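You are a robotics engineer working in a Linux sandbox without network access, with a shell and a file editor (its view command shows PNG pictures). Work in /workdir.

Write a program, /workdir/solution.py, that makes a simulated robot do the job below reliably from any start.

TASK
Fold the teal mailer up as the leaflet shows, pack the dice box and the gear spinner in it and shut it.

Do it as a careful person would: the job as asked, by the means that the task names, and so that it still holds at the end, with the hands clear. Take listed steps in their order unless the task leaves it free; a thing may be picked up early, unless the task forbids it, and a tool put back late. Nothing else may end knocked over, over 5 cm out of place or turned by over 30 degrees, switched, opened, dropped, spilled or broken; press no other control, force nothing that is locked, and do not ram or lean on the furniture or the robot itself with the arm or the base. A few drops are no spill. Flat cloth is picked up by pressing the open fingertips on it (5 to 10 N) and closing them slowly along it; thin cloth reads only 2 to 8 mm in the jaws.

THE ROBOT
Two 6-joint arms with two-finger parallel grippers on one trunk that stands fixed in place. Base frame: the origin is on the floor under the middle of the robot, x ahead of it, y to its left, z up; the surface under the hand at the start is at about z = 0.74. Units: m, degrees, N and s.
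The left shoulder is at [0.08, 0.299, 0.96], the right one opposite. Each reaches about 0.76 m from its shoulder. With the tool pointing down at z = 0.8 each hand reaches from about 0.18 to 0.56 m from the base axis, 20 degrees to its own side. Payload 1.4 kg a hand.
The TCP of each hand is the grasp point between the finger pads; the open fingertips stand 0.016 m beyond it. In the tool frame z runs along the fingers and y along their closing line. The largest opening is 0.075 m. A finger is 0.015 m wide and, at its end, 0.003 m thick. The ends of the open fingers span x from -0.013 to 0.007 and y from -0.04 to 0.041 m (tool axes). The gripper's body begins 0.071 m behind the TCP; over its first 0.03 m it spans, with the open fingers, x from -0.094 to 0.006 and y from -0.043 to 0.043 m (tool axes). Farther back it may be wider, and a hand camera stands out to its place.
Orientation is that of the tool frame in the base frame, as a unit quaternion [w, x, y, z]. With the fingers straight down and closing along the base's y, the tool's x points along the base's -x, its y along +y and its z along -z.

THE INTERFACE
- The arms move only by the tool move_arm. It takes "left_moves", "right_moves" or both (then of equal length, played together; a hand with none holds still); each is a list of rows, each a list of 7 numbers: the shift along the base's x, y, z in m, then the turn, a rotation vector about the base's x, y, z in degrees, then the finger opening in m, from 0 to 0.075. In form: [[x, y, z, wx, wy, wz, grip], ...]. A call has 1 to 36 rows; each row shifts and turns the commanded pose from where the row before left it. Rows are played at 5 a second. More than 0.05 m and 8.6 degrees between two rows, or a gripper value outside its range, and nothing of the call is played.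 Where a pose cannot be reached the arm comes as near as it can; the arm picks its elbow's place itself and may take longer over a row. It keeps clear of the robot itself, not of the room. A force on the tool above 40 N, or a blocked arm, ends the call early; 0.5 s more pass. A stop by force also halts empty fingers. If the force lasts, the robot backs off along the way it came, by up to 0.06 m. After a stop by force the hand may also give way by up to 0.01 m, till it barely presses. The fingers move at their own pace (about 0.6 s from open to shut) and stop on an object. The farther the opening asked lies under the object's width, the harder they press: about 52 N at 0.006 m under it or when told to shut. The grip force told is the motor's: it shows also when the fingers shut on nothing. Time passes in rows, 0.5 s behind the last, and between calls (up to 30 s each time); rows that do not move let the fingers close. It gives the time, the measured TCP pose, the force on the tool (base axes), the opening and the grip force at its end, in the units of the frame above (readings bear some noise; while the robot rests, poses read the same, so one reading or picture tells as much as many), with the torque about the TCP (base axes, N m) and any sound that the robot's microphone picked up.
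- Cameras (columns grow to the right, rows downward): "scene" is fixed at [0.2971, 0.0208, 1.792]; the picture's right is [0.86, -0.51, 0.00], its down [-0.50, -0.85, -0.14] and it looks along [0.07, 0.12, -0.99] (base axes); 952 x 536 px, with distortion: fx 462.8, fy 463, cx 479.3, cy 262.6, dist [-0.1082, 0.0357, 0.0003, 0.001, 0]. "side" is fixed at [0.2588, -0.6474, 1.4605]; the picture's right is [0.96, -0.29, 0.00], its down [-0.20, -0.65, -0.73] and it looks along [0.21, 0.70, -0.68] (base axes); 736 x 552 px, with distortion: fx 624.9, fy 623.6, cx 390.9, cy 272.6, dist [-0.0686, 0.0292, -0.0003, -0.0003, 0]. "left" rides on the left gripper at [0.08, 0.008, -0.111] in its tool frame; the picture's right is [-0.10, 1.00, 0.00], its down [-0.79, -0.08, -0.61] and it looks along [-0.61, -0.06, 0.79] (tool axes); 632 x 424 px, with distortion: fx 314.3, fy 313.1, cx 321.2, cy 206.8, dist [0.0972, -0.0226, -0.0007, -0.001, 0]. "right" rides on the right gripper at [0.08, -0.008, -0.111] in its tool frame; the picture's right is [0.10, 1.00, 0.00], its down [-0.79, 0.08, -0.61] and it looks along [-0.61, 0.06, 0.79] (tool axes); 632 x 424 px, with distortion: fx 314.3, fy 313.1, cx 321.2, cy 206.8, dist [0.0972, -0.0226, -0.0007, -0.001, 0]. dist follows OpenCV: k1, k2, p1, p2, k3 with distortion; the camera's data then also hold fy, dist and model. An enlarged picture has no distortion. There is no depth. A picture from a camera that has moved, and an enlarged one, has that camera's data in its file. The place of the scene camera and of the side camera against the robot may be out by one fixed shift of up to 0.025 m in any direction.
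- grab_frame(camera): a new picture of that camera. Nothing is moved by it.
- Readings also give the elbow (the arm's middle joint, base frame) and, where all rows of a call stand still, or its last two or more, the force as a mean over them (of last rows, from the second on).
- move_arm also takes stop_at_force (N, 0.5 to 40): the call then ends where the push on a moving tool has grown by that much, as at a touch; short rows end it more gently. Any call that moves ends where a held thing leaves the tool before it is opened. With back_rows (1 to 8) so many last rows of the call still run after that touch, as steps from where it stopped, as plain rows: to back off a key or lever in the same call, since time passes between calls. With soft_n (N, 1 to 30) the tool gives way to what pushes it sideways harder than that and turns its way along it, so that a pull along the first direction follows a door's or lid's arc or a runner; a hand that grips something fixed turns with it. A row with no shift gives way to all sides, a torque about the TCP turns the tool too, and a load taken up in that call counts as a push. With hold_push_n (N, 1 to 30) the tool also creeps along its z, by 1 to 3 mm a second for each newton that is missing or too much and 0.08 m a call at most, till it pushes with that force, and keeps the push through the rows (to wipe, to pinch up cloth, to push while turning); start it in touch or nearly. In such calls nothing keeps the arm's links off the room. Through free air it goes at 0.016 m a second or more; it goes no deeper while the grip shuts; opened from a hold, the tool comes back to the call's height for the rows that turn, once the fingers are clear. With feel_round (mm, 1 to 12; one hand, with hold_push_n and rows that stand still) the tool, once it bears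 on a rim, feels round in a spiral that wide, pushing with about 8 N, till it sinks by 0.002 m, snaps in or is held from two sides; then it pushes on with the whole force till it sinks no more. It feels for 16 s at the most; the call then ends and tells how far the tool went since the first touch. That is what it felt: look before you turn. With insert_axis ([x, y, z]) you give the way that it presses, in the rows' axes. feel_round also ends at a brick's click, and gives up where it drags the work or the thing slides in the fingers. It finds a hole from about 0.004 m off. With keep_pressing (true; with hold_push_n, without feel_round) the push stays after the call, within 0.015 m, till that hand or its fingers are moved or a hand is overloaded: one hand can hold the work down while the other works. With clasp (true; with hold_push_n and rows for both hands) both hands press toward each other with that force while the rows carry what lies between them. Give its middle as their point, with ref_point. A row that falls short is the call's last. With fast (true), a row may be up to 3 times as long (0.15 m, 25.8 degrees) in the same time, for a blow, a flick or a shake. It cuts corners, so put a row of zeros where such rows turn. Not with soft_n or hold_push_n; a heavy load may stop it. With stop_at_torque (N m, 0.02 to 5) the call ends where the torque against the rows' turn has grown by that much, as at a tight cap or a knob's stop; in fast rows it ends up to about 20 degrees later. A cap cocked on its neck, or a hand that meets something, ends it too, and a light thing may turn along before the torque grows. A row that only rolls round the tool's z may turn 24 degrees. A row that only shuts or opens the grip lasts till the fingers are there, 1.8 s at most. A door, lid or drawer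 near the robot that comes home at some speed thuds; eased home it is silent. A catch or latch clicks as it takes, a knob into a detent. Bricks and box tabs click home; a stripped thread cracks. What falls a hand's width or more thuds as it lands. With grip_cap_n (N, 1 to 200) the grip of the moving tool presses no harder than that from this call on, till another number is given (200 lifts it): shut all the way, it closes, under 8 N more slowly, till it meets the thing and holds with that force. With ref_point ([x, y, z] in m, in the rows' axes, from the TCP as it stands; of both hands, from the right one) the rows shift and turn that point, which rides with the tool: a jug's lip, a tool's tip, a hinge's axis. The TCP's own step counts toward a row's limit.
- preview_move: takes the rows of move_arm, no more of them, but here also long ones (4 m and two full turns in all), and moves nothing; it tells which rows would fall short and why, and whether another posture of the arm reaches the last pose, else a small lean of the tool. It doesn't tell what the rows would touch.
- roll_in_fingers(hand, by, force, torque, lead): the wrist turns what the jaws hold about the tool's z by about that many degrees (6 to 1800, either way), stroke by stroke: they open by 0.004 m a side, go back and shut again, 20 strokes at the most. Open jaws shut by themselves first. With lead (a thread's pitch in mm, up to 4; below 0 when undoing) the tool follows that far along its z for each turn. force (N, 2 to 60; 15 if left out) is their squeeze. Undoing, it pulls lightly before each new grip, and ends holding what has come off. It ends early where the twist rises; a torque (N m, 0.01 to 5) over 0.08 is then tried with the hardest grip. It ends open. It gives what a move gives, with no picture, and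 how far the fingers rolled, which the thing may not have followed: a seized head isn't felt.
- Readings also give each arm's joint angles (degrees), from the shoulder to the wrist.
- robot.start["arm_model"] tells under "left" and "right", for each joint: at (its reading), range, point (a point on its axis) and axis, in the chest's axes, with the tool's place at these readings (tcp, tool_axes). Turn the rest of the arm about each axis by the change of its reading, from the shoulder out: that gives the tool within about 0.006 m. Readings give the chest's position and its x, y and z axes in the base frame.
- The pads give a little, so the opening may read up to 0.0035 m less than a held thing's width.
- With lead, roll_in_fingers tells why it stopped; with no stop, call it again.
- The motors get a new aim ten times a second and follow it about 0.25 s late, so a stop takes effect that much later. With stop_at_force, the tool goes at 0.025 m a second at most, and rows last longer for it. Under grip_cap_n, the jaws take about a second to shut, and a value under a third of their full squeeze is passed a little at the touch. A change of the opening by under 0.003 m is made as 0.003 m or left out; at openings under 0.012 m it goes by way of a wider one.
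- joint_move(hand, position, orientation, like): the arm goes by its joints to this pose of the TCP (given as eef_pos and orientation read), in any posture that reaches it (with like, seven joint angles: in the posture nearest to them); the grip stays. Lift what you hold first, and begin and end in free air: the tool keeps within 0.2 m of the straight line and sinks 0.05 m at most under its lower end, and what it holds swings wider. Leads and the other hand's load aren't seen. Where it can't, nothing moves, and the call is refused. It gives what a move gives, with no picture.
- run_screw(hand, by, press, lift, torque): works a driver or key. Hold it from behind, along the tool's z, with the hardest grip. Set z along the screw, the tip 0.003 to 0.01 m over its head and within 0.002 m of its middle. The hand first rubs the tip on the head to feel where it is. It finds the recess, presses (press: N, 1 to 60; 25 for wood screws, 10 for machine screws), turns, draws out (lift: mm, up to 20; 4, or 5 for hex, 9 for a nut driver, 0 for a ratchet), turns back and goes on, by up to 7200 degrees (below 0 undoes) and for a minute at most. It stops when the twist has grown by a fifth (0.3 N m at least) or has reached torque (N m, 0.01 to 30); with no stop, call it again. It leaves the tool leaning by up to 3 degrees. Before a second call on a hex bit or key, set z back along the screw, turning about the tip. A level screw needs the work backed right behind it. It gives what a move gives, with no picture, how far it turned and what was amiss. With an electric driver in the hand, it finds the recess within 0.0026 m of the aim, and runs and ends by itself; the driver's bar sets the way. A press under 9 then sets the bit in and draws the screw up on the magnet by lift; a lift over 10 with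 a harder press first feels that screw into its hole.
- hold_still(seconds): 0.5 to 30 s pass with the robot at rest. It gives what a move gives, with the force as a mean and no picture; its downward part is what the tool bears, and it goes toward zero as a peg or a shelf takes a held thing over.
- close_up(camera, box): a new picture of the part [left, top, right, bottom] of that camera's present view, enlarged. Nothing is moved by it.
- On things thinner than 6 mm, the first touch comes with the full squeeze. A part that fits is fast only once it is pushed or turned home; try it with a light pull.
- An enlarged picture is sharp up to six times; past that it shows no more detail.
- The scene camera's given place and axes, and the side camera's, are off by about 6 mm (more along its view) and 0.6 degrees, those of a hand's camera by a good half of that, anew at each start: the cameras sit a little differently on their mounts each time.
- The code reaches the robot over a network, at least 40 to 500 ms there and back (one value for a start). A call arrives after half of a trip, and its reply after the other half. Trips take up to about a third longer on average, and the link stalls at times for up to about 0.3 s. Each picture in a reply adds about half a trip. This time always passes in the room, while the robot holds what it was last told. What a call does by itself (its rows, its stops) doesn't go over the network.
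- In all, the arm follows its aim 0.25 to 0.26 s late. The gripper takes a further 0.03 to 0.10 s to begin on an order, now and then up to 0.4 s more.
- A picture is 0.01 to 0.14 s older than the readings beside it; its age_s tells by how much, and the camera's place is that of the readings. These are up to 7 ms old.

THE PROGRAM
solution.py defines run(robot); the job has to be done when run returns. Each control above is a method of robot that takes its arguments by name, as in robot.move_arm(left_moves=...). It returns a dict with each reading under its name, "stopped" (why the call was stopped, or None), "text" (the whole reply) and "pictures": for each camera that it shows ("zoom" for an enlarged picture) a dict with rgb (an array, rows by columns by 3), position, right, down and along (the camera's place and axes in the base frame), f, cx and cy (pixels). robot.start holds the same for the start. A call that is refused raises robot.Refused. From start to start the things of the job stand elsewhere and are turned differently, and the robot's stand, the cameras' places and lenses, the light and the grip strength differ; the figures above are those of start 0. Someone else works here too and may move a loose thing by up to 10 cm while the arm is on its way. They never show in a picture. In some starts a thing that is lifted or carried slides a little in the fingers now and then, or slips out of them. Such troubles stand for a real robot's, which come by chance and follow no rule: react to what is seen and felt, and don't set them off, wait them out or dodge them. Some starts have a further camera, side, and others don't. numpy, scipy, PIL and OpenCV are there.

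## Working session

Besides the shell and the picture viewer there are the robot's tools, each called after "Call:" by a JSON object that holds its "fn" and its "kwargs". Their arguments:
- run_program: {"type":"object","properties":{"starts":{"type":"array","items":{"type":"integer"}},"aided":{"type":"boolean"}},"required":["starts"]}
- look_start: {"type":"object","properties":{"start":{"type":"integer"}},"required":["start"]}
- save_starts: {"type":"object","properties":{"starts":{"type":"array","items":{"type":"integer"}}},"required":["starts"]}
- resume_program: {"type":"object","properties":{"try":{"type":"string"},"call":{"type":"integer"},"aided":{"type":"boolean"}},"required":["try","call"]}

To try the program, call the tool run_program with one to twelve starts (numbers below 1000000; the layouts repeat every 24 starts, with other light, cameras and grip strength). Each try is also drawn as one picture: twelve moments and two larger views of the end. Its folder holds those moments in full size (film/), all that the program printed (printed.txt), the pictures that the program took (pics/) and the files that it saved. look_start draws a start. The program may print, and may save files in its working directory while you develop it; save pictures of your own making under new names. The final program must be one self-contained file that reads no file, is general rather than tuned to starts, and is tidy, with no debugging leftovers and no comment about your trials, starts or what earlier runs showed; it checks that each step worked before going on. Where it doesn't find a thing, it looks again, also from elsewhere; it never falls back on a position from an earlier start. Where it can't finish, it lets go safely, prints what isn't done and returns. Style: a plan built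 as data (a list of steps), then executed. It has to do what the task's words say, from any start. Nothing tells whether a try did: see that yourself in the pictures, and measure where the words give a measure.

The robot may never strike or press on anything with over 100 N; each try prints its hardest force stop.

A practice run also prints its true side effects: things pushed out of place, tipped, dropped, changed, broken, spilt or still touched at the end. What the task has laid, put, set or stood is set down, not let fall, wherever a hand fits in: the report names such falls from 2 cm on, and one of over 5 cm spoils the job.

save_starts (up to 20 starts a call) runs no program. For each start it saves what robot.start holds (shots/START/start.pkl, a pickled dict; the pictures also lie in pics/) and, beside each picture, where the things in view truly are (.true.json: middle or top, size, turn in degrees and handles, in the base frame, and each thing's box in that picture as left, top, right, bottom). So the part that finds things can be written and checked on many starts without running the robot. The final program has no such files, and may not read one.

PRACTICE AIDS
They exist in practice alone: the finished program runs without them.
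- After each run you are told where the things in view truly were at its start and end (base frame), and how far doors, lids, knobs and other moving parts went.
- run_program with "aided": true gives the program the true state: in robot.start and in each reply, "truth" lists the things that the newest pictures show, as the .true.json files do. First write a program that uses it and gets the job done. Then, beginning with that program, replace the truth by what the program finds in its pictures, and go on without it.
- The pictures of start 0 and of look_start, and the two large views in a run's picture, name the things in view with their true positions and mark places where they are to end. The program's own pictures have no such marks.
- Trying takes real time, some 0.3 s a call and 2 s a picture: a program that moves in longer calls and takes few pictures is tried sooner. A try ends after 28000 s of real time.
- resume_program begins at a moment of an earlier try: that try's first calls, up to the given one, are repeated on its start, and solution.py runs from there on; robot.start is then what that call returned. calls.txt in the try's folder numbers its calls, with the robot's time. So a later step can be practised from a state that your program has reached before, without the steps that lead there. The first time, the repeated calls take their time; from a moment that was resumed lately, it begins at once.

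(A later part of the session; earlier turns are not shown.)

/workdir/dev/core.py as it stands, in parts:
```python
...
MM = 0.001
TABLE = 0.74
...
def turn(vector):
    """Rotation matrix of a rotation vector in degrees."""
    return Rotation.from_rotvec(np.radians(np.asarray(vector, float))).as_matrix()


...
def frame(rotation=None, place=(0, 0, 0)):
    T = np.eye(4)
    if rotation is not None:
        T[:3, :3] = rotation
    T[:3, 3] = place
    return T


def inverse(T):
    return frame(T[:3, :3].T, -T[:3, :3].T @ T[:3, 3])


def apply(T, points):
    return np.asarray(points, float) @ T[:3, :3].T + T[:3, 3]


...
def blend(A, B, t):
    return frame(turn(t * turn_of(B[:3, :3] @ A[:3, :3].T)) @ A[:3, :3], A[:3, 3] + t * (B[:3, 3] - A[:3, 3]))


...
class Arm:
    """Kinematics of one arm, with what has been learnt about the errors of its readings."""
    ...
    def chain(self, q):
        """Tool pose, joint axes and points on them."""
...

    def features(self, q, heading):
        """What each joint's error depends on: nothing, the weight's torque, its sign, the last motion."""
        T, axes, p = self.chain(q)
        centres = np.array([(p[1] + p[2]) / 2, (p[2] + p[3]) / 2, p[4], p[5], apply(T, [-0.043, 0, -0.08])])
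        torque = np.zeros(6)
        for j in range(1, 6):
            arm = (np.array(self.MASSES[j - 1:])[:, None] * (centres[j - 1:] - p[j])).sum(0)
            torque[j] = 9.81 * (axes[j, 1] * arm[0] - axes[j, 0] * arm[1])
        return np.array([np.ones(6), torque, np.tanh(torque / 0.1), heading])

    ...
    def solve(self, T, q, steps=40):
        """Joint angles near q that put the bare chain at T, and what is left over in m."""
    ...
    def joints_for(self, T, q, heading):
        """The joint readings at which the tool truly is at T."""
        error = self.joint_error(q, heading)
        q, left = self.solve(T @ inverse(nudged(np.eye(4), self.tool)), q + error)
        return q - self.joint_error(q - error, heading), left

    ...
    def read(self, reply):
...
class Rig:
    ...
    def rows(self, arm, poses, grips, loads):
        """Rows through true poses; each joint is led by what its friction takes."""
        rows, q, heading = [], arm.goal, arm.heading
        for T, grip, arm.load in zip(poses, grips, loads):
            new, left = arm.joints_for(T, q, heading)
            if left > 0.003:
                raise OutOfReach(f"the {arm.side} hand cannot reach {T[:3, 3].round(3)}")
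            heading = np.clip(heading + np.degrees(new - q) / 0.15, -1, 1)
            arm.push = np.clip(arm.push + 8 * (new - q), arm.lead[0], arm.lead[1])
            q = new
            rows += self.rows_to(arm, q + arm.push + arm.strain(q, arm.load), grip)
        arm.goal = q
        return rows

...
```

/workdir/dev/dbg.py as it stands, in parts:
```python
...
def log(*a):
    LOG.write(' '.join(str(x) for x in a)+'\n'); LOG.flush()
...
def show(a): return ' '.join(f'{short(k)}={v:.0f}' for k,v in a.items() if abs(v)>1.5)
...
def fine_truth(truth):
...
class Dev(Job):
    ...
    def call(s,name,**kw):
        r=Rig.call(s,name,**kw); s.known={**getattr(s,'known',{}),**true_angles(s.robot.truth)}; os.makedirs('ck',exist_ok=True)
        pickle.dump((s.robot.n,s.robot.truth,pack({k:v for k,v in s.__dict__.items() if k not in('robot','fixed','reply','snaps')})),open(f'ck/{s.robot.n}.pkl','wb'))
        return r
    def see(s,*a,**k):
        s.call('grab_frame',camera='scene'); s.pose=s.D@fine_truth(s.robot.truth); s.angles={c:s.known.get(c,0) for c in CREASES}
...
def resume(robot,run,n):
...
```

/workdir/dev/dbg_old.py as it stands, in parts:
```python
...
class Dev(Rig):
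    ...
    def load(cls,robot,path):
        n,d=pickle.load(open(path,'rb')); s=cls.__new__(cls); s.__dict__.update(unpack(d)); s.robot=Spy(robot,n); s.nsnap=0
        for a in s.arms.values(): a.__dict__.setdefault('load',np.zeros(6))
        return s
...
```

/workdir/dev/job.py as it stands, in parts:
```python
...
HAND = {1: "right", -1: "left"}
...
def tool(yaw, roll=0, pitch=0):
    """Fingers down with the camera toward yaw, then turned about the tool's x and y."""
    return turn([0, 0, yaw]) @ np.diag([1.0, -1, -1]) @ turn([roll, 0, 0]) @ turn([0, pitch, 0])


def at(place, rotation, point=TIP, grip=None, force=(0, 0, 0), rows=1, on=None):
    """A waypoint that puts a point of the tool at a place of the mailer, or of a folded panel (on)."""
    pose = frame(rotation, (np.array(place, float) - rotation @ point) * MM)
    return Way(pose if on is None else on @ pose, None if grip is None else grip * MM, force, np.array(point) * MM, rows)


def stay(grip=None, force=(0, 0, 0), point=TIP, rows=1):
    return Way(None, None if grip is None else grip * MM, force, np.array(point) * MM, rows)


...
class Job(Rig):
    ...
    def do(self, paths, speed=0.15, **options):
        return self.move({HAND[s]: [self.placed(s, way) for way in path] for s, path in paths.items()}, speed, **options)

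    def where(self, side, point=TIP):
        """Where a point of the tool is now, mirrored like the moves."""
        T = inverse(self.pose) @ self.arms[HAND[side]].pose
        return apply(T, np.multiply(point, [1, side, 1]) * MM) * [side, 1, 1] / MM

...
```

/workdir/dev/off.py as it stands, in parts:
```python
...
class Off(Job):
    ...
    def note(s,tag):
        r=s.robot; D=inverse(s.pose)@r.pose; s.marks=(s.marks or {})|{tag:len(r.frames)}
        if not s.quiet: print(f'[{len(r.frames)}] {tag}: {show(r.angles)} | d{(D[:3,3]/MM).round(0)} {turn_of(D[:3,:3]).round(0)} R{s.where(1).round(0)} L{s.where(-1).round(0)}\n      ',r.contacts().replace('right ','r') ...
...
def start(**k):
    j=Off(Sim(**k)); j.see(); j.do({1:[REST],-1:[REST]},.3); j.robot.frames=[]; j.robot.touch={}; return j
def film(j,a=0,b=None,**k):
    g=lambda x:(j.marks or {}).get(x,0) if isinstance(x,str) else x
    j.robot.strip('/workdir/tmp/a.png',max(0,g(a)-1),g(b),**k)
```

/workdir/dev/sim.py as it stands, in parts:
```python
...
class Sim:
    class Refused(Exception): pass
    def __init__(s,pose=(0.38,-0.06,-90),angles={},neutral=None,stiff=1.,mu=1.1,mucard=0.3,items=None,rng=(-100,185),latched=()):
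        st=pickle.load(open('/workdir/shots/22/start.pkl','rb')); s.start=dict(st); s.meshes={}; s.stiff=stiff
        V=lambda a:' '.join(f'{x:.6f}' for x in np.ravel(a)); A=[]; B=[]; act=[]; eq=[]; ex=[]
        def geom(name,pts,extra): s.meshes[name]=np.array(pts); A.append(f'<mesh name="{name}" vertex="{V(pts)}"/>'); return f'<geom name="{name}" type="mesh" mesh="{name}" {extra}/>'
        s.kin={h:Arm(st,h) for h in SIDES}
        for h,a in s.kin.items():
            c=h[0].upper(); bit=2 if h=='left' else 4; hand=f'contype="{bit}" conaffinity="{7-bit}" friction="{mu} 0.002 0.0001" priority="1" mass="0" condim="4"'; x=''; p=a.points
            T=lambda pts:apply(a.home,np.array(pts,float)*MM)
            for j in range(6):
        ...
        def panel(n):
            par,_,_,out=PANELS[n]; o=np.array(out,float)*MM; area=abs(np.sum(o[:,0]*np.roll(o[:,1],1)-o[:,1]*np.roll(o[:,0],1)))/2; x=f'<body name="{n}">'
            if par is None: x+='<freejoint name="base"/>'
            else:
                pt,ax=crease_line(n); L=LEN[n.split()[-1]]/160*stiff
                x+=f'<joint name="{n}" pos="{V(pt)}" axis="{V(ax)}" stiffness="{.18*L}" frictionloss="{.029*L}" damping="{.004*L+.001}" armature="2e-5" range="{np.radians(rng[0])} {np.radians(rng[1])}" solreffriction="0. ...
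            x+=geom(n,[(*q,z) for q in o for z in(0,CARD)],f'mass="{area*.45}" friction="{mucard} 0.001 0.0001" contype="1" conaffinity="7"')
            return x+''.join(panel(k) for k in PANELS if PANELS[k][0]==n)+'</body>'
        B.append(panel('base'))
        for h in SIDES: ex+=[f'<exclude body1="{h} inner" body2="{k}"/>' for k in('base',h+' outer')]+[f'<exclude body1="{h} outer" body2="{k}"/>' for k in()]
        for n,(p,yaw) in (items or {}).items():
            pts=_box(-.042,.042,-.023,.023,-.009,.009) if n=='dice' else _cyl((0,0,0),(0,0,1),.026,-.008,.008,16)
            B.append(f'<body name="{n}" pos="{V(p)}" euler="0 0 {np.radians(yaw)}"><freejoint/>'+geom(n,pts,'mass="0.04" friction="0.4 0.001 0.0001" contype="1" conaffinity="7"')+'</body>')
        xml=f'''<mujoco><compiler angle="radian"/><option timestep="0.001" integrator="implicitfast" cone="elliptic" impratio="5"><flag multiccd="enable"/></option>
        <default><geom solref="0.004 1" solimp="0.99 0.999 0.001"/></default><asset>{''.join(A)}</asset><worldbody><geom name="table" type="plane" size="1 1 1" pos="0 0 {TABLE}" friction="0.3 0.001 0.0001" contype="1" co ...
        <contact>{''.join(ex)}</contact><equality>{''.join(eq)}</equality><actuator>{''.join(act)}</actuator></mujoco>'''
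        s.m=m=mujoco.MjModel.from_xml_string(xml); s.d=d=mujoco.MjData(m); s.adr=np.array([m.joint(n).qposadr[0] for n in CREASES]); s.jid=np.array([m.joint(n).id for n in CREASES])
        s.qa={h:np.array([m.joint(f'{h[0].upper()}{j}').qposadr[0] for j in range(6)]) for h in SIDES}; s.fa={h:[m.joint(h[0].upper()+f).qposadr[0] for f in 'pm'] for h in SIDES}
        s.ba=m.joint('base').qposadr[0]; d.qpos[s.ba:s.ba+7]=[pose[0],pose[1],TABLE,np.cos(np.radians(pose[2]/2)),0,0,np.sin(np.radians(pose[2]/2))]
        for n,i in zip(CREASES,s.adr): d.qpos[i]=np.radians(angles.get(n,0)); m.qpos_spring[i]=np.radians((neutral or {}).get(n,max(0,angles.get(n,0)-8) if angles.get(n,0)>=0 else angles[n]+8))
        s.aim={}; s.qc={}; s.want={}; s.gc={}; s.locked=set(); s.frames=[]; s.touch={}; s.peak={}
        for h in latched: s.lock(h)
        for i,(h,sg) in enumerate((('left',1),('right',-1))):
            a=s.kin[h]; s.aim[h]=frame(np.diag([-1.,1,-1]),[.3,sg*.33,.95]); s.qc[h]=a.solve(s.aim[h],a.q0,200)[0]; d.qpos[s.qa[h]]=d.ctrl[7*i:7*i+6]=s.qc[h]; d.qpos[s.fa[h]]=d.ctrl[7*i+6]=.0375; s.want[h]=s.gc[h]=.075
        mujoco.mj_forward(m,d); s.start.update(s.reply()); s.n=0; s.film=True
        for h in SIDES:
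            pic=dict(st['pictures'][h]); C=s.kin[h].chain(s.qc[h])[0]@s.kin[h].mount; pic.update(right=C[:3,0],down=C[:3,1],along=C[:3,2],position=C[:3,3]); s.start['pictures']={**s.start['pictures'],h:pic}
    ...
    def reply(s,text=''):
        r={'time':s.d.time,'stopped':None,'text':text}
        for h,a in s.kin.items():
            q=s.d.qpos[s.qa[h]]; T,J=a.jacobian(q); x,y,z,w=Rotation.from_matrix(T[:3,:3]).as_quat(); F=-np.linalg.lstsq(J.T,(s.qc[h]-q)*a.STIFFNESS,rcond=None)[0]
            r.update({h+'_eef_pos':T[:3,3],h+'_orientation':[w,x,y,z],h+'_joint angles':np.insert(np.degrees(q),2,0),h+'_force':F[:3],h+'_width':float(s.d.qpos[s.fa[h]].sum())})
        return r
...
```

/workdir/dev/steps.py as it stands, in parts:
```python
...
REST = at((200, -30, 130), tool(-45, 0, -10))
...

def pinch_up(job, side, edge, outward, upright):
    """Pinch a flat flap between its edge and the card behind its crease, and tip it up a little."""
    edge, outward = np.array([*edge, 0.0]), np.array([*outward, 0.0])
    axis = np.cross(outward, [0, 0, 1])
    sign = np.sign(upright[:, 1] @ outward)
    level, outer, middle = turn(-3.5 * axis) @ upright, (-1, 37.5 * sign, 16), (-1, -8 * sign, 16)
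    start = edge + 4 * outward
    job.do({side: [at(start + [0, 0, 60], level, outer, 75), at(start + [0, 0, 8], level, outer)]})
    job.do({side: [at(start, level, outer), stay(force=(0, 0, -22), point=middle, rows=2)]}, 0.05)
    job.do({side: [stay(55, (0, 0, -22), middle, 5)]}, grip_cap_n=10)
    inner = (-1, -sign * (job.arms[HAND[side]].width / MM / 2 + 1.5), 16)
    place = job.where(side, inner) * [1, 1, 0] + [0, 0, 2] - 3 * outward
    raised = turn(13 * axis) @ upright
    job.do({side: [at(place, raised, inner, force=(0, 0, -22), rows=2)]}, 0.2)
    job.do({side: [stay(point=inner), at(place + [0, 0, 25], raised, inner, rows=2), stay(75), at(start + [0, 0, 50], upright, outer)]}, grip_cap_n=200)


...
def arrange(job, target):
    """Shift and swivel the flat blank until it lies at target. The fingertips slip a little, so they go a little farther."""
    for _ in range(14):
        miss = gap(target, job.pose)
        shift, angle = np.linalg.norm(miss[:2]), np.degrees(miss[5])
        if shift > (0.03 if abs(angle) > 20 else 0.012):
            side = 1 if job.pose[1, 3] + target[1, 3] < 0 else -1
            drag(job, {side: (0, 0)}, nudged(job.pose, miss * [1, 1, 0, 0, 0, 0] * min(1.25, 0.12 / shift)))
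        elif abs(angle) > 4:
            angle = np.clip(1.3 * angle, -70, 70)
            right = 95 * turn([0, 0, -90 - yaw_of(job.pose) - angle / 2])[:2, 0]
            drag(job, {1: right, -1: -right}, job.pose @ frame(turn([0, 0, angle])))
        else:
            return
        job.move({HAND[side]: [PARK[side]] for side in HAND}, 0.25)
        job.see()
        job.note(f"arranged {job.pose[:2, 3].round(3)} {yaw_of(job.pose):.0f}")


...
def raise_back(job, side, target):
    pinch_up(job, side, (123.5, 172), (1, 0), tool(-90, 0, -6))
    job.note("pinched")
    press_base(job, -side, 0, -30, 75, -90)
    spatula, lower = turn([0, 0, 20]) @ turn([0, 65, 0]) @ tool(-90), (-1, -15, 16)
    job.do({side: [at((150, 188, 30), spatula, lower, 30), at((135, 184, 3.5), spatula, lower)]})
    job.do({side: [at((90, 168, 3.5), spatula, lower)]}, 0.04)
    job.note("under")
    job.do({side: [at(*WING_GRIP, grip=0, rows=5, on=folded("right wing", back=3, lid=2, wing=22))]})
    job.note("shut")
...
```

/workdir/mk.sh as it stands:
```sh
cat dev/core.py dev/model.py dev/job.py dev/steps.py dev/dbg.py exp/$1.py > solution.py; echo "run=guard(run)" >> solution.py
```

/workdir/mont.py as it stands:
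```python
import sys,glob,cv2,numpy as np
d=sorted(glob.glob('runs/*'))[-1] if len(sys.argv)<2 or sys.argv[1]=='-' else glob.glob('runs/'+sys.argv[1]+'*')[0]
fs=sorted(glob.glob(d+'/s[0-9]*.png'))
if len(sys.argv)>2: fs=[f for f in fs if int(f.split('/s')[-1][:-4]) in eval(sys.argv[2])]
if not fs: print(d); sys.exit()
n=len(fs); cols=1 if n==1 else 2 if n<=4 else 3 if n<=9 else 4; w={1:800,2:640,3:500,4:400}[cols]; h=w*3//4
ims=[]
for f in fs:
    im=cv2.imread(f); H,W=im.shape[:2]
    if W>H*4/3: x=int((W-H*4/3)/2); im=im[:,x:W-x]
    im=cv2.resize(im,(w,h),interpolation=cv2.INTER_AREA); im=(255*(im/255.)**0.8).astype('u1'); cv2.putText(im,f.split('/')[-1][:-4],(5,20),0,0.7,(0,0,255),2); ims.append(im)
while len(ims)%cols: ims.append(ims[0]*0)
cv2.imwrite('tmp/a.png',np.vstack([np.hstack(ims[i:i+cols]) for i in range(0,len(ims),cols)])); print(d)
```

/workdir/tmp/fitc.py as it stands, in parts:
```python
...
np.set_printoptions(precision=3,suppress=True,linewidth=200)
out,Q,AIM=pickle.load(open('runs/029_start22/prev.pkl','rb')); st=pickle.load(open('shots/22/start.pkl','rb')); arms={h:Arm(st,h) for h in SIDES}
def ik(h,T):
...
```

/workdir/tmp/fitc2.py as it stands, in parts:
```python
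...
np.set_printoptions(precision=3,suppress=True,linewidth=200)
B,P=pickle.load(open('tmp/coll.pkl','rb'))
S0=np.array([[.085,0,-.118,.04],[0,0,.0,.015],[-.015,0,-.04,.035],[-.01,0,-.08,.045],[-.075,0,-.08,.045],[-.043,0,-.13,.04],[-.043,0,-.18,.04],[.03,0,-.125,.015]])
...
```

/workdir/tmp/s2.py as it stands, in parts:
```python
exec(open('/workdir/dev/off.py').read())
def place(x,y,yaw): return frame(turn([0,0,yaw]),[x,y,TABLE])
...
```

```bash
cd /workdir && cat > tmp/fitc3.py <<'E'
exec(open('/workdir/dev/off.py').read())
B,P=pickle.load(open('tmp/coll.pkl','rb')); s=Sim(); m,d=s.m,s.d
out,Q,AIM=pickle.load(open('runs/029_start22/prev.pkl','rb'))
def ik(h,T):
    q=Q[h]
    for t in np.linspace(0,1,8)[1:]: q,e=s.kin[h].solve(blend(AIM[h],T,t),q)
    return q
G={c:[n for n in s.meshes if n[:2]==c+'.'] for c in 'LR'}; res={}
for A,_,T,_,g in P:
    for h,X,w in(('left',A,g[0]),('right',T,g[1])): d.qpos[s.qa[h]]=ik(h,X); d.qpos[s.fa[h]]=w/2
    mujoco.mj_kinematics(m,d)
    v,a,b=min((mujoco.mj_geomDistance(m,d,m.geom(a).id,m.geom(b).id,.2,None),a,b) for a in G['L'] for b in G['R'])
    k='~'.join(sorted(x[2:].replace('m','p') if len(x)==4 else x[2:] for x in(a,b))); res.setdefault(k,[]).append(round(v*1000))
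for k,v in sorted(res.items()): print(k,sorted(v))
import matplotlib; matplotlib.use('Agg'); import matplotlib.pyplot as plt
fig,ax=plt.subplots(1,2,figsize=(14,6))
for T,p in B:
    d.qpos[s.qa['left']]=ik('left',T); d.qpos[s.fa['left']]=.025; mujoco.mj_kinematics(m,d)
    pts=np.vstack([s.meshes[n]@d.xmat[m.geom(n).bodyid[0]].reshape(3,3).T+d.xpos[m.geom(n).bodyid[0]] for n in G['L'] if 'link' not in n])
    ax[0].scatter(pts[:,1],pts[:,0],c=pts[:,2],s=2,vmin=.75,vmax=1.1,cmap='jet'); w=pts[:,1]<.12; ax[1].scatter(pts[w,0],pts[w,2],c='b',s=1); w=pts[:,1]>.22; ax[1].scatter(pts[w,0],pts[w,2],c='r',s=1)
for a in ax: a.grid(); a.set_aspect('equal')
plt.savefig('tmp/a.png',dpi=70,bbox_inches='tight')
E
python3 tmp/fitc3.py
```

```text
cam~motor [-21, 0, 0]
cam~plate [-32, -20, -17, -11]
cam~wrist4 [-13]
link2~link2 [0]
link2~lump [0]
link2~motor [0, 0]
link2~p1 [0]
link2~wrist4 [-13, -12, 0, 0, 0, 0, 0]
lump~lump [18]
lump~p1 [0]
lump~p2 [-14, -12, -9, -5, 0, 18]
lump~plate [-24, -16, -11, -1, 0, 0, 0, 29]
lump~wrist4 [0]
motor~p0 [-11]
motor~p1 [-35, -18, 0]
motor~p2 [-3, 0, 0]
motor~wrist4 [0, 0, 6]
p0~p2 [-10, 0]
p0~plate [-24, -22, -19, -19, -10, 0]
p0~wrist4 [0]
p1~p1 [-31, -23, -20, 0]
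p1~p2 [-30, -27, -24, -19, -8, -1, 0, 0, 0, 0, 0, 0]
p1~p3 [-20, -18, -15, 0]
p1~plate [-39, -38, -32, -27, -26, -25, -24, -24, -24, -22, -20, -19, -18, -17, -15, -15, -12, -12, -11, -11, -8, -7, -5, -4, 0, 0, 0, 0]
p1~stick [-13]
p1~wrist4 [-1, 0]
p2~p2 [-9, 0]
p2~p3 [-9, 0, 33]
p2~plate [-46, -38, -35, -34, -32, -30, -30, -24, -23, -22, -22, -21, -14, -13, -11, -9, -8, -4, -3, 0, 3, 28]
p2~stick [0]
p2~wrist4 [-8, 0, 0, 0, 0]
p3~p3 [0, 0]
p3~plate [-26, -25, -24, -21, -21, -14, -4, 6, 25]
plate~plate [-51, -49, -48, -45, -44, -43, -42, -36, -36, -33, -33, -33, -33, -30, -29, -28, -27, -26, -24, -20, -19, -18, -14, -13, -13, -10, -8, -7, -7, -5, -4, -4, -3, -2, 2, 32]
plate~stick [-33]
plate~wrist4 [-13, -6, -3, 0, 21, 24, 58]
plate~wrist5 [10, 20]
stick~wrist4 [-13, 0]
wrist4~wrist4 [-14, -1, 0, 20, 39]
wrist4~wrist5 [-1, 0]Traceback (most recent call last):
  File "/workdir/tmp/fitc3.py", line 15, in <module>
    import matplotlib; matplotlib.use('Agg'); import matplotlib.pyplot as plt
    ^^^^^^^^^^^^^^^^^
ModuleNotFoundError: No module named 'matplotlib'
```

View /workdir/tmp/a.png

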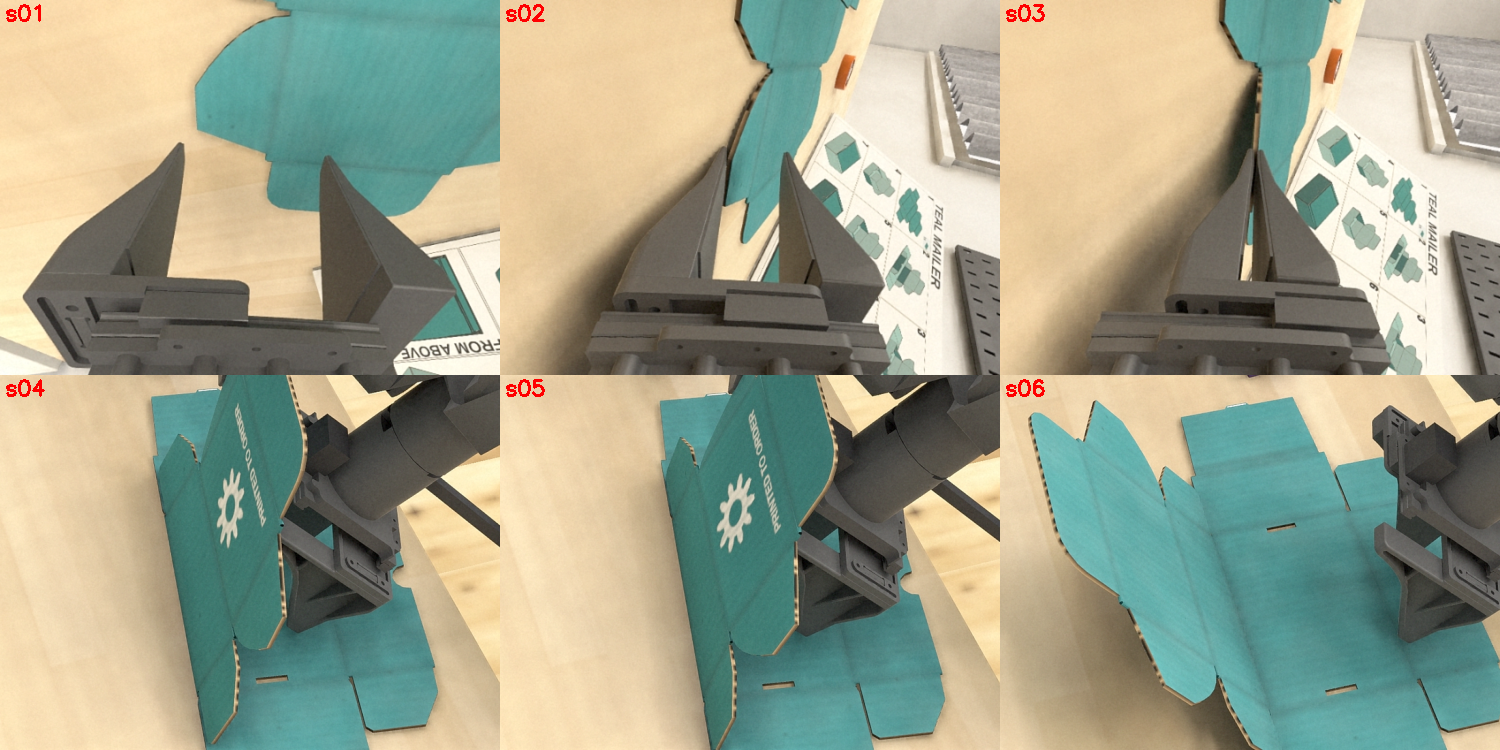

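```bash
cd /workdir && cat > tmp/fitc4.py <<'E'
exec(open('/workdir/dev/off.py').read())
B,P=pickle.load(open('tmp/coll.pkl','rb')); st=pickle.load(open('shots/22/start.pkl','rb')); a=Arm(st,'left')
im=np.full((520,1400,3),255,'u1')
def px(u,v,o): return (int(o+u*1300),int(500-v*1300))
for g in np.arange(0,.51,.1):
    for o in(230,850): cv2.line(im,px(-.15,g,o),px(.45,g,o),(200,)*3); cv2.line(im,px(g,0,o),px(g,.4,o),(200,)*3)
for T,p in B:
    ln=[p[3],p[4],T[:3,3]]; cam=apply(T,[.08,0,-.111])
    for u,v in zip(ln,ln[1:]): cv2.line(im,px(u[1],u[0],230),px(v[1],v[0],230),(180,180,180)); cv2.line(im,px(u[0],u[2]-.74,850),px(v[0],v[2]-.74,850),(180,180,180))
for T,p in B:
    for q,c in((p[3],(255,0,0)),(p[4],(0,160,0)),(apply(T,[.08,0,-.111]),(0,0,255)),(T[:3,3],(0,0,0))): cv2.circle(im,px(q[1],q[0],230),3,c,-1); cv2.circle(im,px(q[0],q[2]-.74,850),3,c,-1)
cv2.imwrite('tmp/a.png',im); print(a.points)
E
python3 tmp/fitc4.py
```

```text
[[0.06  0.3   0.919]
 [0.076 0.311 0.96 ]
 [0.093 0.324 1.223]
 [0.297 0.471 1.223]
 [0.329 0.495 1.149]
 [0.297 0.472 1.114]]
```

View /workdir/tmp/a.png

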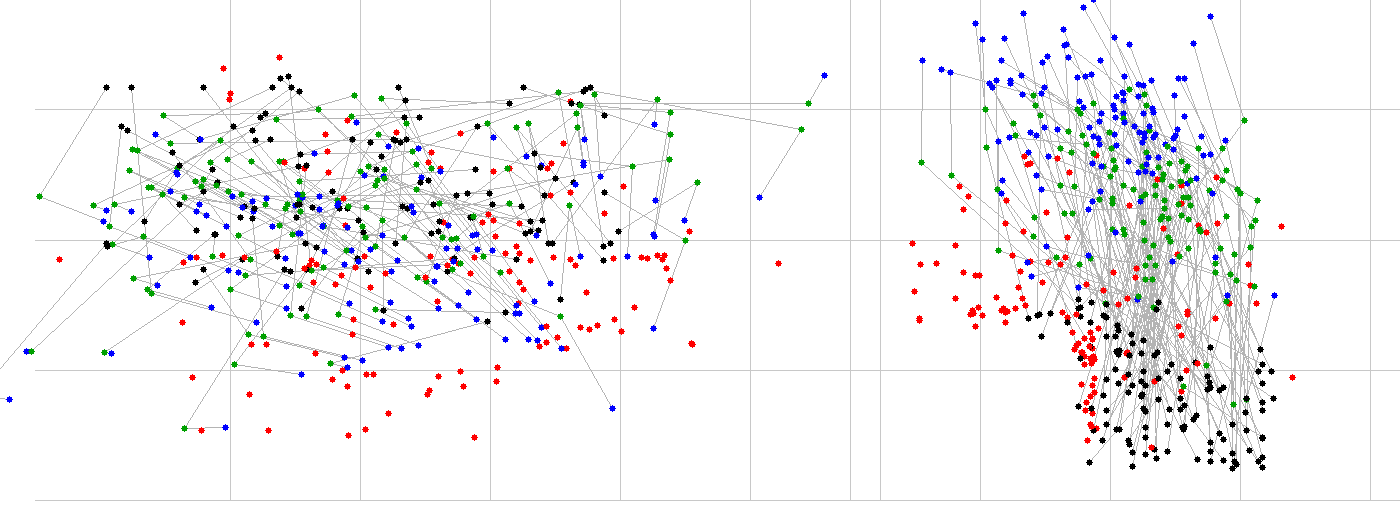

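```bash
cd /workdir && python3 - <<'E'
s=open('dev/sim.py').read()
s=s.replace('''conaffinity="7"/>{''.join(B)}</worldbody>''','''conaffinity="7"/><geom name="BODY" type="box" size=".17 .45 .4" pos="0 0 .467" contype="0" conaffinity="6"/>{''.join(B)}</worldbody>''')
open('dev/sim.py','w').write(s)
E
cat > exp/f4.py <<'E'
def study(job, side, edge, outward, upright, name, cap, N, bias=3.5):
    edge, outward = np.array([*edge, 0.0]), np.array([*outward, 0.0]); h=HAND[side]
    axis = np.cross(outward, [0, 0, 1]); sign = np.sign(upright[:, 1] @ outward)
    level, outer, middle = turn(-bias * axis) @ upright, (-1, 37.5 * sign, 16), (-1, -8 * sign, 16)
    start = edge + 4 * outward
    def st(tag):
        job.call('grab_frame',camera=h); job.call('grab_frame',camera='scene'); w=job.arms[h].width/MM; T=fine_truth(job.robot.truth); D=inverse(job.pose)@job.D@T
        o=job.where(side,(-1,sign*w/2,16)); i=job.where(side,(-1,-sign*w/2,16))
        log(f'  {tag}: w{w:.1f} out({(o-edge)@outward:.1f},{o[2]:.1f}) in({(i-edge)@outward:.1f},{i[2]:.1f}) g{job.reply.get(h+"_gripper_force")} card{(D[:2,3]/MM).round(1)} {show({k:v for k,v in job.known.items() if name in k})}')
    log(name,cap,N)
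    job.do({side: [at(start + [0, 0, 60], level, outer, 75), at(start + [0, 0, 8], level, outer)]})
    job.do({side: [at(start, level, outer), stay(force=(0, 0, -N), point=middle, rows=2)]}, 0.05); st('down')
    job.do({side: [stay(40, (0, 0, -N), middle, 5)]}, grip_cap_n=cap); st('shut')
    inner = (-1, -sign * (job.arms[h].width / MM / 2 + 1.5), 16)
    place = job.where(side, inner) * [1, 1, 0] + [0, 0, 2] - 3 * outward
    for r in(6,12,18,24,32):
        raised = turn(r * axis) @ upright
        job.do({side: [at(place, raised, inner, force=(0, 0, -N), rows=2)]}, 0.2); st(r)
    job.do({side: [stay(point=inner), at(place + [0, 0, 25], raised, inner, rows=2), stay(75), at(start + [0, 0, 70], upright, outer),REST]}, grip_cap_n=200); st('off'); job.see()
def run(robot):
    j=resume(robot,'028',82); j.see()
    study(j,1,(123.5,172),(1,0),tool(-90,0,-6),'right wing',10,22)
    study(j,1,(209.6,-28),(1,0),tool(-90,0,-6),'right inner',6,22)
    study(j,-1,(209.6,-28),(1,0),tool(-90,0,-6),'left inner',4,18)
    study(j,-1,(40,-112.2),(0,-1),tool(0),'front',6,22)
E
sh mk.sh f4
```

```text
(no output)
```

Call:
{"fn": "resume_program", "kwargs": {"try": "028_start22", "call": 82, "aided": true}}

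```text
start 22: the program ran to its end; ended at 150 s after 14 calls; force stops 0; side effects: order box lid is still touched; order box right dust is still touched; picture: runs/030_start22/film.png
truly, at the start (base frame, m): teal mailer middle [0.38, 0.037, 0.741], turned -85.0 degrees; dice box middle [0.351, -0.26, 0.749], turned 95.0 degrees; teal mailer inside top [0.384, 0.037, 0.743], turned -85.0 degrees; gear spinner middle [0.537, 0.261, 0.748], turned 26.0 degrees; teal mailer right inner wall middle [0.397, -0.143, 0.741], turned to -0.0 degrees (shut 90.0, open 0.0); teal mailer right wall top middle [0.394, -0.11, 0.741], turned to -0.0 degrees (shut 90.0, open 0.0); teal mailer right outer wall middle [0.391, -0.076, 0.741], turned to -0.0 degrees (shut 90.0, open 0.0); teal mailer right front ear middle [0.309, -0.072, 0.741], turned to -0.0 degrees (shut 90.0, open 0.0); teal mailer right back ear middle [0.47, -0.058, 0.741], turned to 0.0 degrees (shut 90.0, open 0.0); teal mailer front wall middle [0.299, 0.03, 0.741], turned to 0.0 degrees (shut 90.0, open 0.0); teal mailer right lid wing middle [0.551, -0.042, 0.741], turned to 0.0 degrees (shut 90.0, open 0.0); teal mailer back wall middle [0.462, 0.045, 0.741], turned to -0.0 degrees (shut 90.0, open 0.0); teal mailer lid middle [0.542, 0.052, 0.741], turned to -0.0 degrees (shut 90.0, open 0.0); teal mailer left inner wall middle [0.364, 0.217, 0.741], turned to -0.0 degrees (shut 90.0, open 0.0); teal mailer left front ear middle [0.291, 0.132, 0.741], turned to -0.0 degrees (shut 90.0, open 0.0); teal mailer left outer wall middle [0.37, 0.151, 0.741], turned to -0.0 degrees (shut 90.0, open 0.0)
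truly, at the end (base frame, m): teal mailer middle [0.365, 0.019, 0.742], turned -110.0 degrees; dice box middle [0.351, -0.26, 0.749], turned 95.0 degrees; teal mailer inside top [0.369, 0.017, 0.743], turned -110.0 degrees; gear spinner middle [0.537, 0.261, 0.748], turned 26.0 degrees; teal mailer right lid wing middle [0.487, -0.124, 0.748], turned to 15.9 degrees (shut 90.0, open 0.0); teal mailer right back ear middle [0.406, -0.105, 0.742], turned to 0.1 degrees (shut 90.0, open 0.0); teal mailer lid middle [0.518, -0.036, 0.741], turned to 0.0 degrees (shut 90.0, open 0.0); teal mailer tuck flap middle [0.59, -0.062, 0.742], turned to 0.1 degrees (shut 90.0, open 0.0); teal mailer back wall middle [0.443, -0.009, 0.742], turned to -0.0 degrees (shut 90.0, open 0.0); teal mailer left inner wall middle [0.427, 0.189, 0.742], turned to -0.0 degrees (shut 90.0, open 0.0); teal mailer left wall top middle [0.415, 0.158, 0.742], turned to 0.1 degrees (shut 90.0, open 0.0); teal mailer right outer wall middle [0.327, -0.089, 0.742], turned to 0.0 degrees (shut 90.0, open 0.0); teal mailer left outer wall middle [0.404, 0.126, 0.742], turned to -0.0 degrees (shut 90.0, open 0.0); teal mailer right wall top middle [0.315, -0.121, 0.742], turned to 0.1 degrees (shut 90.0, open 0.0); teal mailer left lid wing middle [0.55, 0.052, 0.742], turned to 0.0 degrees (shut 90.0, open 0.0); teal mailer left front ear middle [0.324, 0.142, 0.742], turned to 0.0 degrees (shut 90.0, open 0.0)
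truly, parts that move: teal mailer right inner wall turns from 90 (shut) to 0 (open) degrees: -0 at the start, -0 to -0 on the way, 0 at the end; teal mailer right wall top turns from 90 (shut) to 0 (open) degrees: -0 at the start, -0 to 0.1 on the way, 0.1 at the end; teal mailer right outer wall turns from 90 (shut) to 0 (open) degrees: -0 at the start, -0 to -0 on the way, 0 at the end; teal mailer right front ear turns from 90 (shut) to 0 (open) degrees: -0 at the start, -0 to -0 on the way, 0 at the end; teal mailer right back ear turns from 90 (shut) to 0 (open) degrees: 0 at the start, 0 to 0.1 on the way, 0.1 at the end; teal mailer front wall turns from 90 (shut) to 0 (open) degrees: 0 at the start, 0 to 0 on the way, 0 at the end; teal mailer right lid wing turns from 90 (shut) to 0 (open) degrees: 0 at the start, 0 to 15.9 on the way, 15.9 at the end; teal mailer back wall turns from 90 (shut) to 0 (open) degrees: -0 at the start, -0 to -0 on the way, -0 at the end
```

```bash
cd /workdir && d=$(python3 mont.py) && cut -c1-200 $d/log.txt
```

```text
right wing 10 22
  down: w74.6 out(8.8,-5.0) in(-65.8,-3.1) gNone card[-0.1 -0.1] 
  shut: w67.3 out(6.6,-5.8) in(-60.7,-4.4) gNone card[2.5 0.6] 
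  6: w67.1 out(4.9,3.8) in(-61.9,-3.3) gNone card[2.5 0.6] rw=10
  12: w59.6 out(2.0,9.4) in(-56.2,-3.6) gNone card[2.  0.5] rw=16
CRASH OutOfReach('the right hand cannot reach [ 0.494 -0.108  0.768]') [('run', 796), ('study', 792), ('do', 560), ('move', 439), ('rows', 392)]
```

```bash
cd /workdir && python3 - <<'E'
s=open('dev/core.py').read()
s=s.replace('''    def features(self, q, heading):
        """What each joint's error depends on: nothing, the weight's torque, its sign, the last motion."""
        T, axes, p = self.chain(q)
        centres = np.array([(p[1] + p[2]) / 2, (p[2] + p[3]) / 2, p[4], p[5], apply(T, [-0.043, 0, -0.08])])
        torque = np.zeros(6)
        for j in range(1, 6):
            arm = (np.array(self.MASSES[j - 1:])[:, None] * (centres[j - 1:] - p[j])).sum(0)
            torque[j] = 9.81''','''    def features(self, q, heading):
        """What each joint's error depends on: nothing, the torque that it bears, its sign, the last motion."""
        T, axes, p = self.chain(q)
        centres = np.array([(p[1] + p[2]) / 2, (p[2] + p[3]) / 2, p[4], p[5], apply(T, [-0.043, 0, -0.08])])
        torque = -np.cross(axes, T[:3, 3] - p) @ self.load[:3] - axes @ self.load[3:]
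        for j in range(1, 6):
            arm = (np.array(self.MASSES[j - 1:])[:, None] * (centres[j - 1:] - p[j])).sum(0)
            torque[j] += 9.81''')
open('dev/core.py','w').write(s)
s=open('exp/f4.py').read()
s=s.replace("    study(j,1,(123.5,172),(1,0),tool(-90,0,-6),'right wing',10,22)\n","")
s=s.replace("        job.do({side: [at(place, raised, inner, force=(0, 0, -N), rows=2)]}, 0.2); st(r)","""        try: job.do({side: [at(place, raised, inner, force=(0, 0, -N), rows=2)]}, 0.2); st(r)
        except OutOfReach: raised = turn((r-8) * axis) @ upright; break""").replace(' g{job.reply.get(h+"_gripper_force")}','')
s=s.replace("'left inner',4,18","'left inner',10,22")
open('exp/f4.py','w').write(s)
s=open('dev/core.py').read()
s=s.replace('''        rows, q, heading = [], arm.goal, arm.heading
        for T, grip, arm.load in zip(poses, grips, loads):
            new, left = arm.joints_for(T, q, heading)
            if left > 0.003:
                raise''','''        rows, q, heading, before = [], arm.goal, arm.heading, (arm.aim, arm.grip, arm.push, arm.load)
        for T, grip, arm.load in zip(poses, grips, loads):
            new, left = arm.joints_for(T, q, heading)
            if left > 0.003:
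                arm.aim, arm.grip, arm.push, arm.load = before
                raise''')
open('dev/core.py','w').write(s)
E
sh mk.sh f4
```

```text
(no output)
```

Call:
{"fn": "resume_program", "kwargs": {"try": "028_start22", "call": 82, "aided": true}}

```text
start 22: the program ran to its end; ended at 199 s after 79 calls; force stops 0; side effects: none; picture: runs/031_start22/film.png
truly, at the start (base frame, m): teal mailer middle [0.38, 0.037, 0.741], turned -85.0 degrees; dice box middle [0.351, -0.26, 0.749], turned 95.0 degrees; teal mailer inside top [0.384, 0.037, 0.743], turned -85.0 degrees; gear spinner middle [0.537, 0.261, 0.748], turned 26.0 degrees; teal mailer right inner wall middle [0.397, -0.143, 0.741], turned to -0.0 degrees (shut 90.0, open 0.0); teal mailer right wall top middle [0.394, -0.11, 0.741], turned to -0.0 degrees (shut 90.0, open 0.0); teal mailer right outer wall middle [0.391, -0.076, 0.741], turned to -0.0 degrees (shut 90.0, open 0.0); teal mailer right front ear middle [0.309, -0.072, 0.741], turned to -0.0 degrees (shut 90.0, open 0.0); teal mailer right back ear middle [0.47, -0.058, 0.741], turned to 0.0 degrees (shut 90.0, open 0.0); teal mailer front wall middle [0.299, 0.03, 0.741], turned to 0.0 degrees (shut 90.0, open 0.0); teal mailer right lid wing middle [0.551, -0.042, 0.741], turned to 0.0 degrees (shut 90.0, open 0.0); teal mailer back wall middle [0.462, 0.045, 0.741], turned to -0.0 degrees (shut 90.0, open 0.0); teal mailer lid middle [0.542, 0.052, 0.741], turned to -0.0 degrees (shut 90.0, open 0.0); teal mailer left inner wall middle [0.364, 0.217, 0.741], turned to -0.0 degrees (shut 90.0, open 0.0); teal mailer left front ear middle [0.291, 0.132, 0.741], turned to -0.0 degrees (shut 90.0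, open 0.0); teal mailer left outer wall middle [0.37, 0.151, 0.741], turned to -0.0 degrees (shut 90.0, open 0.0)
truly, at the end (base frame, m): teal mailer middle [0.36, 0.02, 0.742], turned -109.0 degrees; dice box middle [0.351, -0.26, 0.749], turned 95.0 degrees; teal mailer inside top [0.364, 0.019, 0.743], turned -109.0 degrees; gear spinner middle [0.537, 0.261, 0.748], turned 26.0 degrees; teal mailer right inner wall middle [0.303, -0.15, 0.749], turned to 12.4 degrees (shut 90.0, open 0.0); teal mailer left inner wall middle [0.418, 0.191, 0.745], turned to 8.1 degrees (shut 90.0, open 0.0); teal mailer right wall top middle [0.313, -0.12, 0.742], turned to 0.9 degrees (shut 90.0, open 0.0); teal mailer left wall top middle [0.408, 0.16, 0.742], turned to -1.4 degrees (shut 90.0, open 0.0); teal mailer right outer wall middle [0.324, -0.088, 0.742], turned to 0.0 degrees (shut 90.0, open 0.0); teal mailer left outer wall middle [0.397, 0.128, 0.742], turned to 0.1 degrees (shut 90.0, open 0.0); teal mailer right front ear middle [0.251, -0.051, 0.743], turned to 0.0 degrees (shut 90.0, open 0.0); teal mailer left front ear middle [0.317, 0.143, 0.743], turned to 0.0 degrees (shut 90.0, open 0.0); teal mailer right back ear middle [0.404, -0.103, 0.742], turned to 0.0 degrees (shut 90.0, open 0.0); teal mailer left back ear middle [0.47, 0.092, 0.742], turned to 0.0 degrees (shut 90.0, open 0.0); teal mailer front wall middle [0.283, 0.046, 0.743], turned to 3.0 degrees (shut 90.0, open 0.0); teal mailer left lid wing middle [0.545, 0.058, 0.742], turned to 0.0 degrees (shut 90.0, open 0.0)
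truly, parts that move: teal mailer right inner wall turns from 90 (shut) to 0 (open) degrees: -0 at the start, -0 to 33.9 on the way, 12.4 at the end; teal mailer right wall top turns from 90 (shut) to 0 (open) degrees: -0 at the start, -0.1 to 0.9 on the way, 0.9 at the end; teal mailer right outer wall turns from 90 (shut) to 0 (open) degrees: -0 at the start, -0.1 to 0.1 on the way, 0 at the end; teal mailer right front ear turns from 90 (shut) to 0 (open) degrees: -0 at the start, -0 to -0 on the way, 0 at the end; teal mailer right back ear turns from 90 (shut) to 0 (open) degrees: 0 at the start, 0 to 0 on the way, 0 at the end; teal mailer front wall turns from 90 (shut) to 0 (open) degrees: 0 at the start, 0 to 15.9 on the way, 3 at the end; teal mailer right lid wing turns from 90 (shut) to 0 (open) degrees: 0 at the start, 0 to 0.1 on the way, 0.1 at the end; teal mailer back wall turns from 90 (shut) to 0 (open) degrees: -0 at the start, -0.1 to -0 on the way, 0 at the end
```

```bash
cd /workdir && d=$(python3 mont.py) && cut -c1-200 $d/log.txt
```

```text
right inner 6 22
   !! 85 move_arm  right hand out of reach, approached as far as the arm can: row 3 (row 3: the arm would meet the robot's body; short by 0.027 m and 5.0 degrees)
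  down: w74.8 out(6.7,-1.4) in(-68.1,1.9) card[0. 0.] 
   !! 88 move_arm  right hand out of reach, approached as far as the arm can: row 1 (row 1: the arm would meet the robot's body; short by 0.009 m and 2.0 degrees)
  shut: w63.6 out(2.8,-1.3) in(-60.8,1.0) card[ 1.6 -0.4] 
   !! 91 move_arm  right hand out of reach, approached as far as the arm can: row 1 (row 1: the arm would meet the robot's body; short by 0.008 m and 4.0 degrees)
  6: w59.6 out(1.7,-1.5) in(-57.9,0.5) card[ 1.6 -0.4] 
   !! 94 move_arm  right hand out of reach, approached as far as the arm can: row 1 (row 1: the arm would meet the robot's body; short by 0.007 m and 5.0 degrees)
  12: w59.6 out(2.0,-1.5) in(-57.6,0.5) card[ 1.6 -0.4] 
  18: w59.0 out(0.1,17.4) in(-56.2,-0.2) card[ 1.7 -0.5] ri=19
  24: w56.5 out(-4.2,23.6) in(-56.0,1.1) card[ 1.7 -0.5] ri=26
  32: w56.1 out(-8.9,30.3) in(-56.9,1.2) card[ 1.7 -0.5] ri=34
  off: w75.0 out(27.1,119.7) in(-25.8,119.4) card[-0.9 -0.6] ri=12
left inner 10 22
  down: w74.6 out(6.8,-1.8) in(-67.7,0.6) card[ 0.  -0.2] 
  shut: w65.1 out(2.2,-2.0) in(-62.8,0.1) card[-1.8 -1.1] 
  6: w62.3 out(1.8,7.9) in(-60.1,0.4) card[-1.9 -0.7] li=7
  12: w61.8 out(-1.4,14.8) in(-61.7,1.0) card[-2.  -0.5] li=14
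  18: w61.6 out(-4.2,20.7) in(-62.7,1.3) card[-2.  -0.5] li=17
  24: w61.4 out(-7.6,25.6) in(-63.8,0.9) card[-2.  -0.5] li=22
  32: w60.7 out(-13.5,32.1) in(-65.3,0.6) card[-2.  -0.5] li=31
  off: w74.8 out(18.0,130.2) in(-35.0,130.2) card[3.2 0.6] li=8
front 6 22
  down: w74.4 out(6.8,-1.3) in(-67.5,1.9) card[ 0.  -0.1] 
  shut: w66.0 out(2.8,-1.2) in(-63.2,1.7) card[-0.2 -3.2] 
  6: w65.1 out(1.9,8.9) in(-62.8,1.4) card[-0.2 -3.2] front=10
  12: w64.9 out(1.7,14.5) in(-61.8,0.7) card[-0.2 -3.2] front=16
  18: w49.1 out(-14.1,16.0) in(-60.8,1.1) card[-0.3 -4.2] front=3
  24: w38.7 out(-24.0,16.3) in(-59.8,1.5) card[-0.1 -4.6] front=3
  32: w38.5 out(-26.2,20.6) in(-59.2,0.9) card[-0.1 -4.6] front=3
  off: w75.0 out(-55.7,131.3) in(-108.6,131.7) card[ 0.  -4.7] front=3
```

```bash
cd /workdir && python3 - <<'E'
s=open('dev/sim.py').read()
s=s.replace('mu=1.1,mucard=0.3','mu=.75,mucard=0.35').replace('frictionloss="{.029*L}"','frictionloss="{.02*L}"').replace('{TABLE}" friction="0.3 ','{TABLE}" friction="0.45 ').replace('angles.get(n,0)-8)','angles.get(n,0)-5)').replace('angles[n]+8','angles[n]+5')
open('dev/sim.py','w').write(s)
s=open('dev/steps.py').read()
s=s.replace("def pinch_up(job, side, edge, outward, upright):","def pinch_up(job, side, edge, outward, upright, roll=24):")
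s=s.replace("raised = turn(13 * axis) @ upright\n    job.do({side: [at(place, raised, inner, force=(0, 0, -22), rows=2)]}, 0.2)","raised = turn(roll * axis) @ upright\n    job.do({side: [at(place, raised, inner, force=(0, 0, -22), rows=4)]}, 0.2)")
s=s.replace("stay(55, (0, 0, -22), middle, 5)","stay(45, (0, 0, -22), middle, 5)")
s=s.replace("pinch_up(job, side, (123.5, 172), (1, 0), tool(-90, 0, -6))","pinch_up(job, side, (123.5, 172), (1, 0), tool(-90, 0, -6), 20)")
s=s.replace("min(1.25, 0.12 / shift)","min(1.2 + 0.01 / shift, 0.12 / shift)").replace("np.clip(1.3 * angle, -70, 70)","np.clip(1.25 * angle + 5 * np.sign(angle), -70, 70)")
open('dev/steps.py','w').write(s)
E
cat > exp/f1.py <<'E'
def run(robot):
    j=resume(robot,'010',39); j.see()
    arrange(j,place(.385,-.01,-122)); j.do({1:[REST],-1:[REST]},.2); j.see(); j.note('seen')
    j.snaps=[('under','right'),('117','side'),('over','side'),('done','side')]
    raise_back(j,1,place(.44,0,-90)); j.see(); j.note('end')
E
sh mk.sh f1
cat > tmp/s2.py <<'E'
exec(open('/workdir/dev/off.py').read())
def place(x,y,yaw): return frame(turn([0,0,yaw]),[x,y,TABLE])
j=start(pose=(.385,-.01,-122)); raise_back(j,1,place(.44,0,-90))
E
python3 tmp/s2.py
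```

```text
[45] pinched:  | d[-1. -1.  0.] [0. 0. 1.] R[ 91. 174.  51.] L[198. -30. 129.]
       R.m0~rwing:14.6 R.m0~table:24.0 R.p0~lid:23.8 R.p0~rwing:12.4
[91] under:  | d[-6. -1. -0.] [0. 0. 4.] R[ 98. 183.  18.] L[  2. -27.   7.]
       L.m0~base:17.5 L.p0~base:17.3 R.m0~rwing:11.6 R.m0~table:0.3
[99] shut: rw=8 | d[-8. -1. -0.] [0. 0. 5.] R[ 98. 185.  12.] L[  4. -27.   7.]
       L.m0~base:17.0 L.p0~base:13.5 R.m0~rwing:5.0 R.p0~rwing:6.3
[122] 117: rw=7 | d[-8. -1. -0.] [0. 0. 5.] R[122. -26.  60.] L[  3. -27.   7.]
       L.m0~base:16.1 L.p0~base:10.6
[141] free: rw=7 | d[-8. -1. -0.] [-0. -0.  5.] R[122. -26.  60.] L[203. -31. 130.]
       L.m0~base:8.5 L.p0~base:6.3
   near limit right [ 36.  24. 172. -87.  76. -26.]
[171] over: rw=7 | d[-8. -1. -0.] [-0. -0.  5.] R[137. -37.  27.] L[203. -31. 130.]
       
[182] back: rw=7 | d[-8. -1. -0.] [-0. -0.  5.] R[ 90.  73. 116.] L[203. -31. 130.]
       
[192] carried: rw=7 | d[  3. -51.  -0.] [ -0.  -0. -27.] R[ 90.  71. 115.] L[178.  26. 130.]
       
[212] done: rw=7 | d[  3. -51.  -0.] [  0.  -0. -27.] R[199. -31. 130.] L[178.  26. 130.]
       
```

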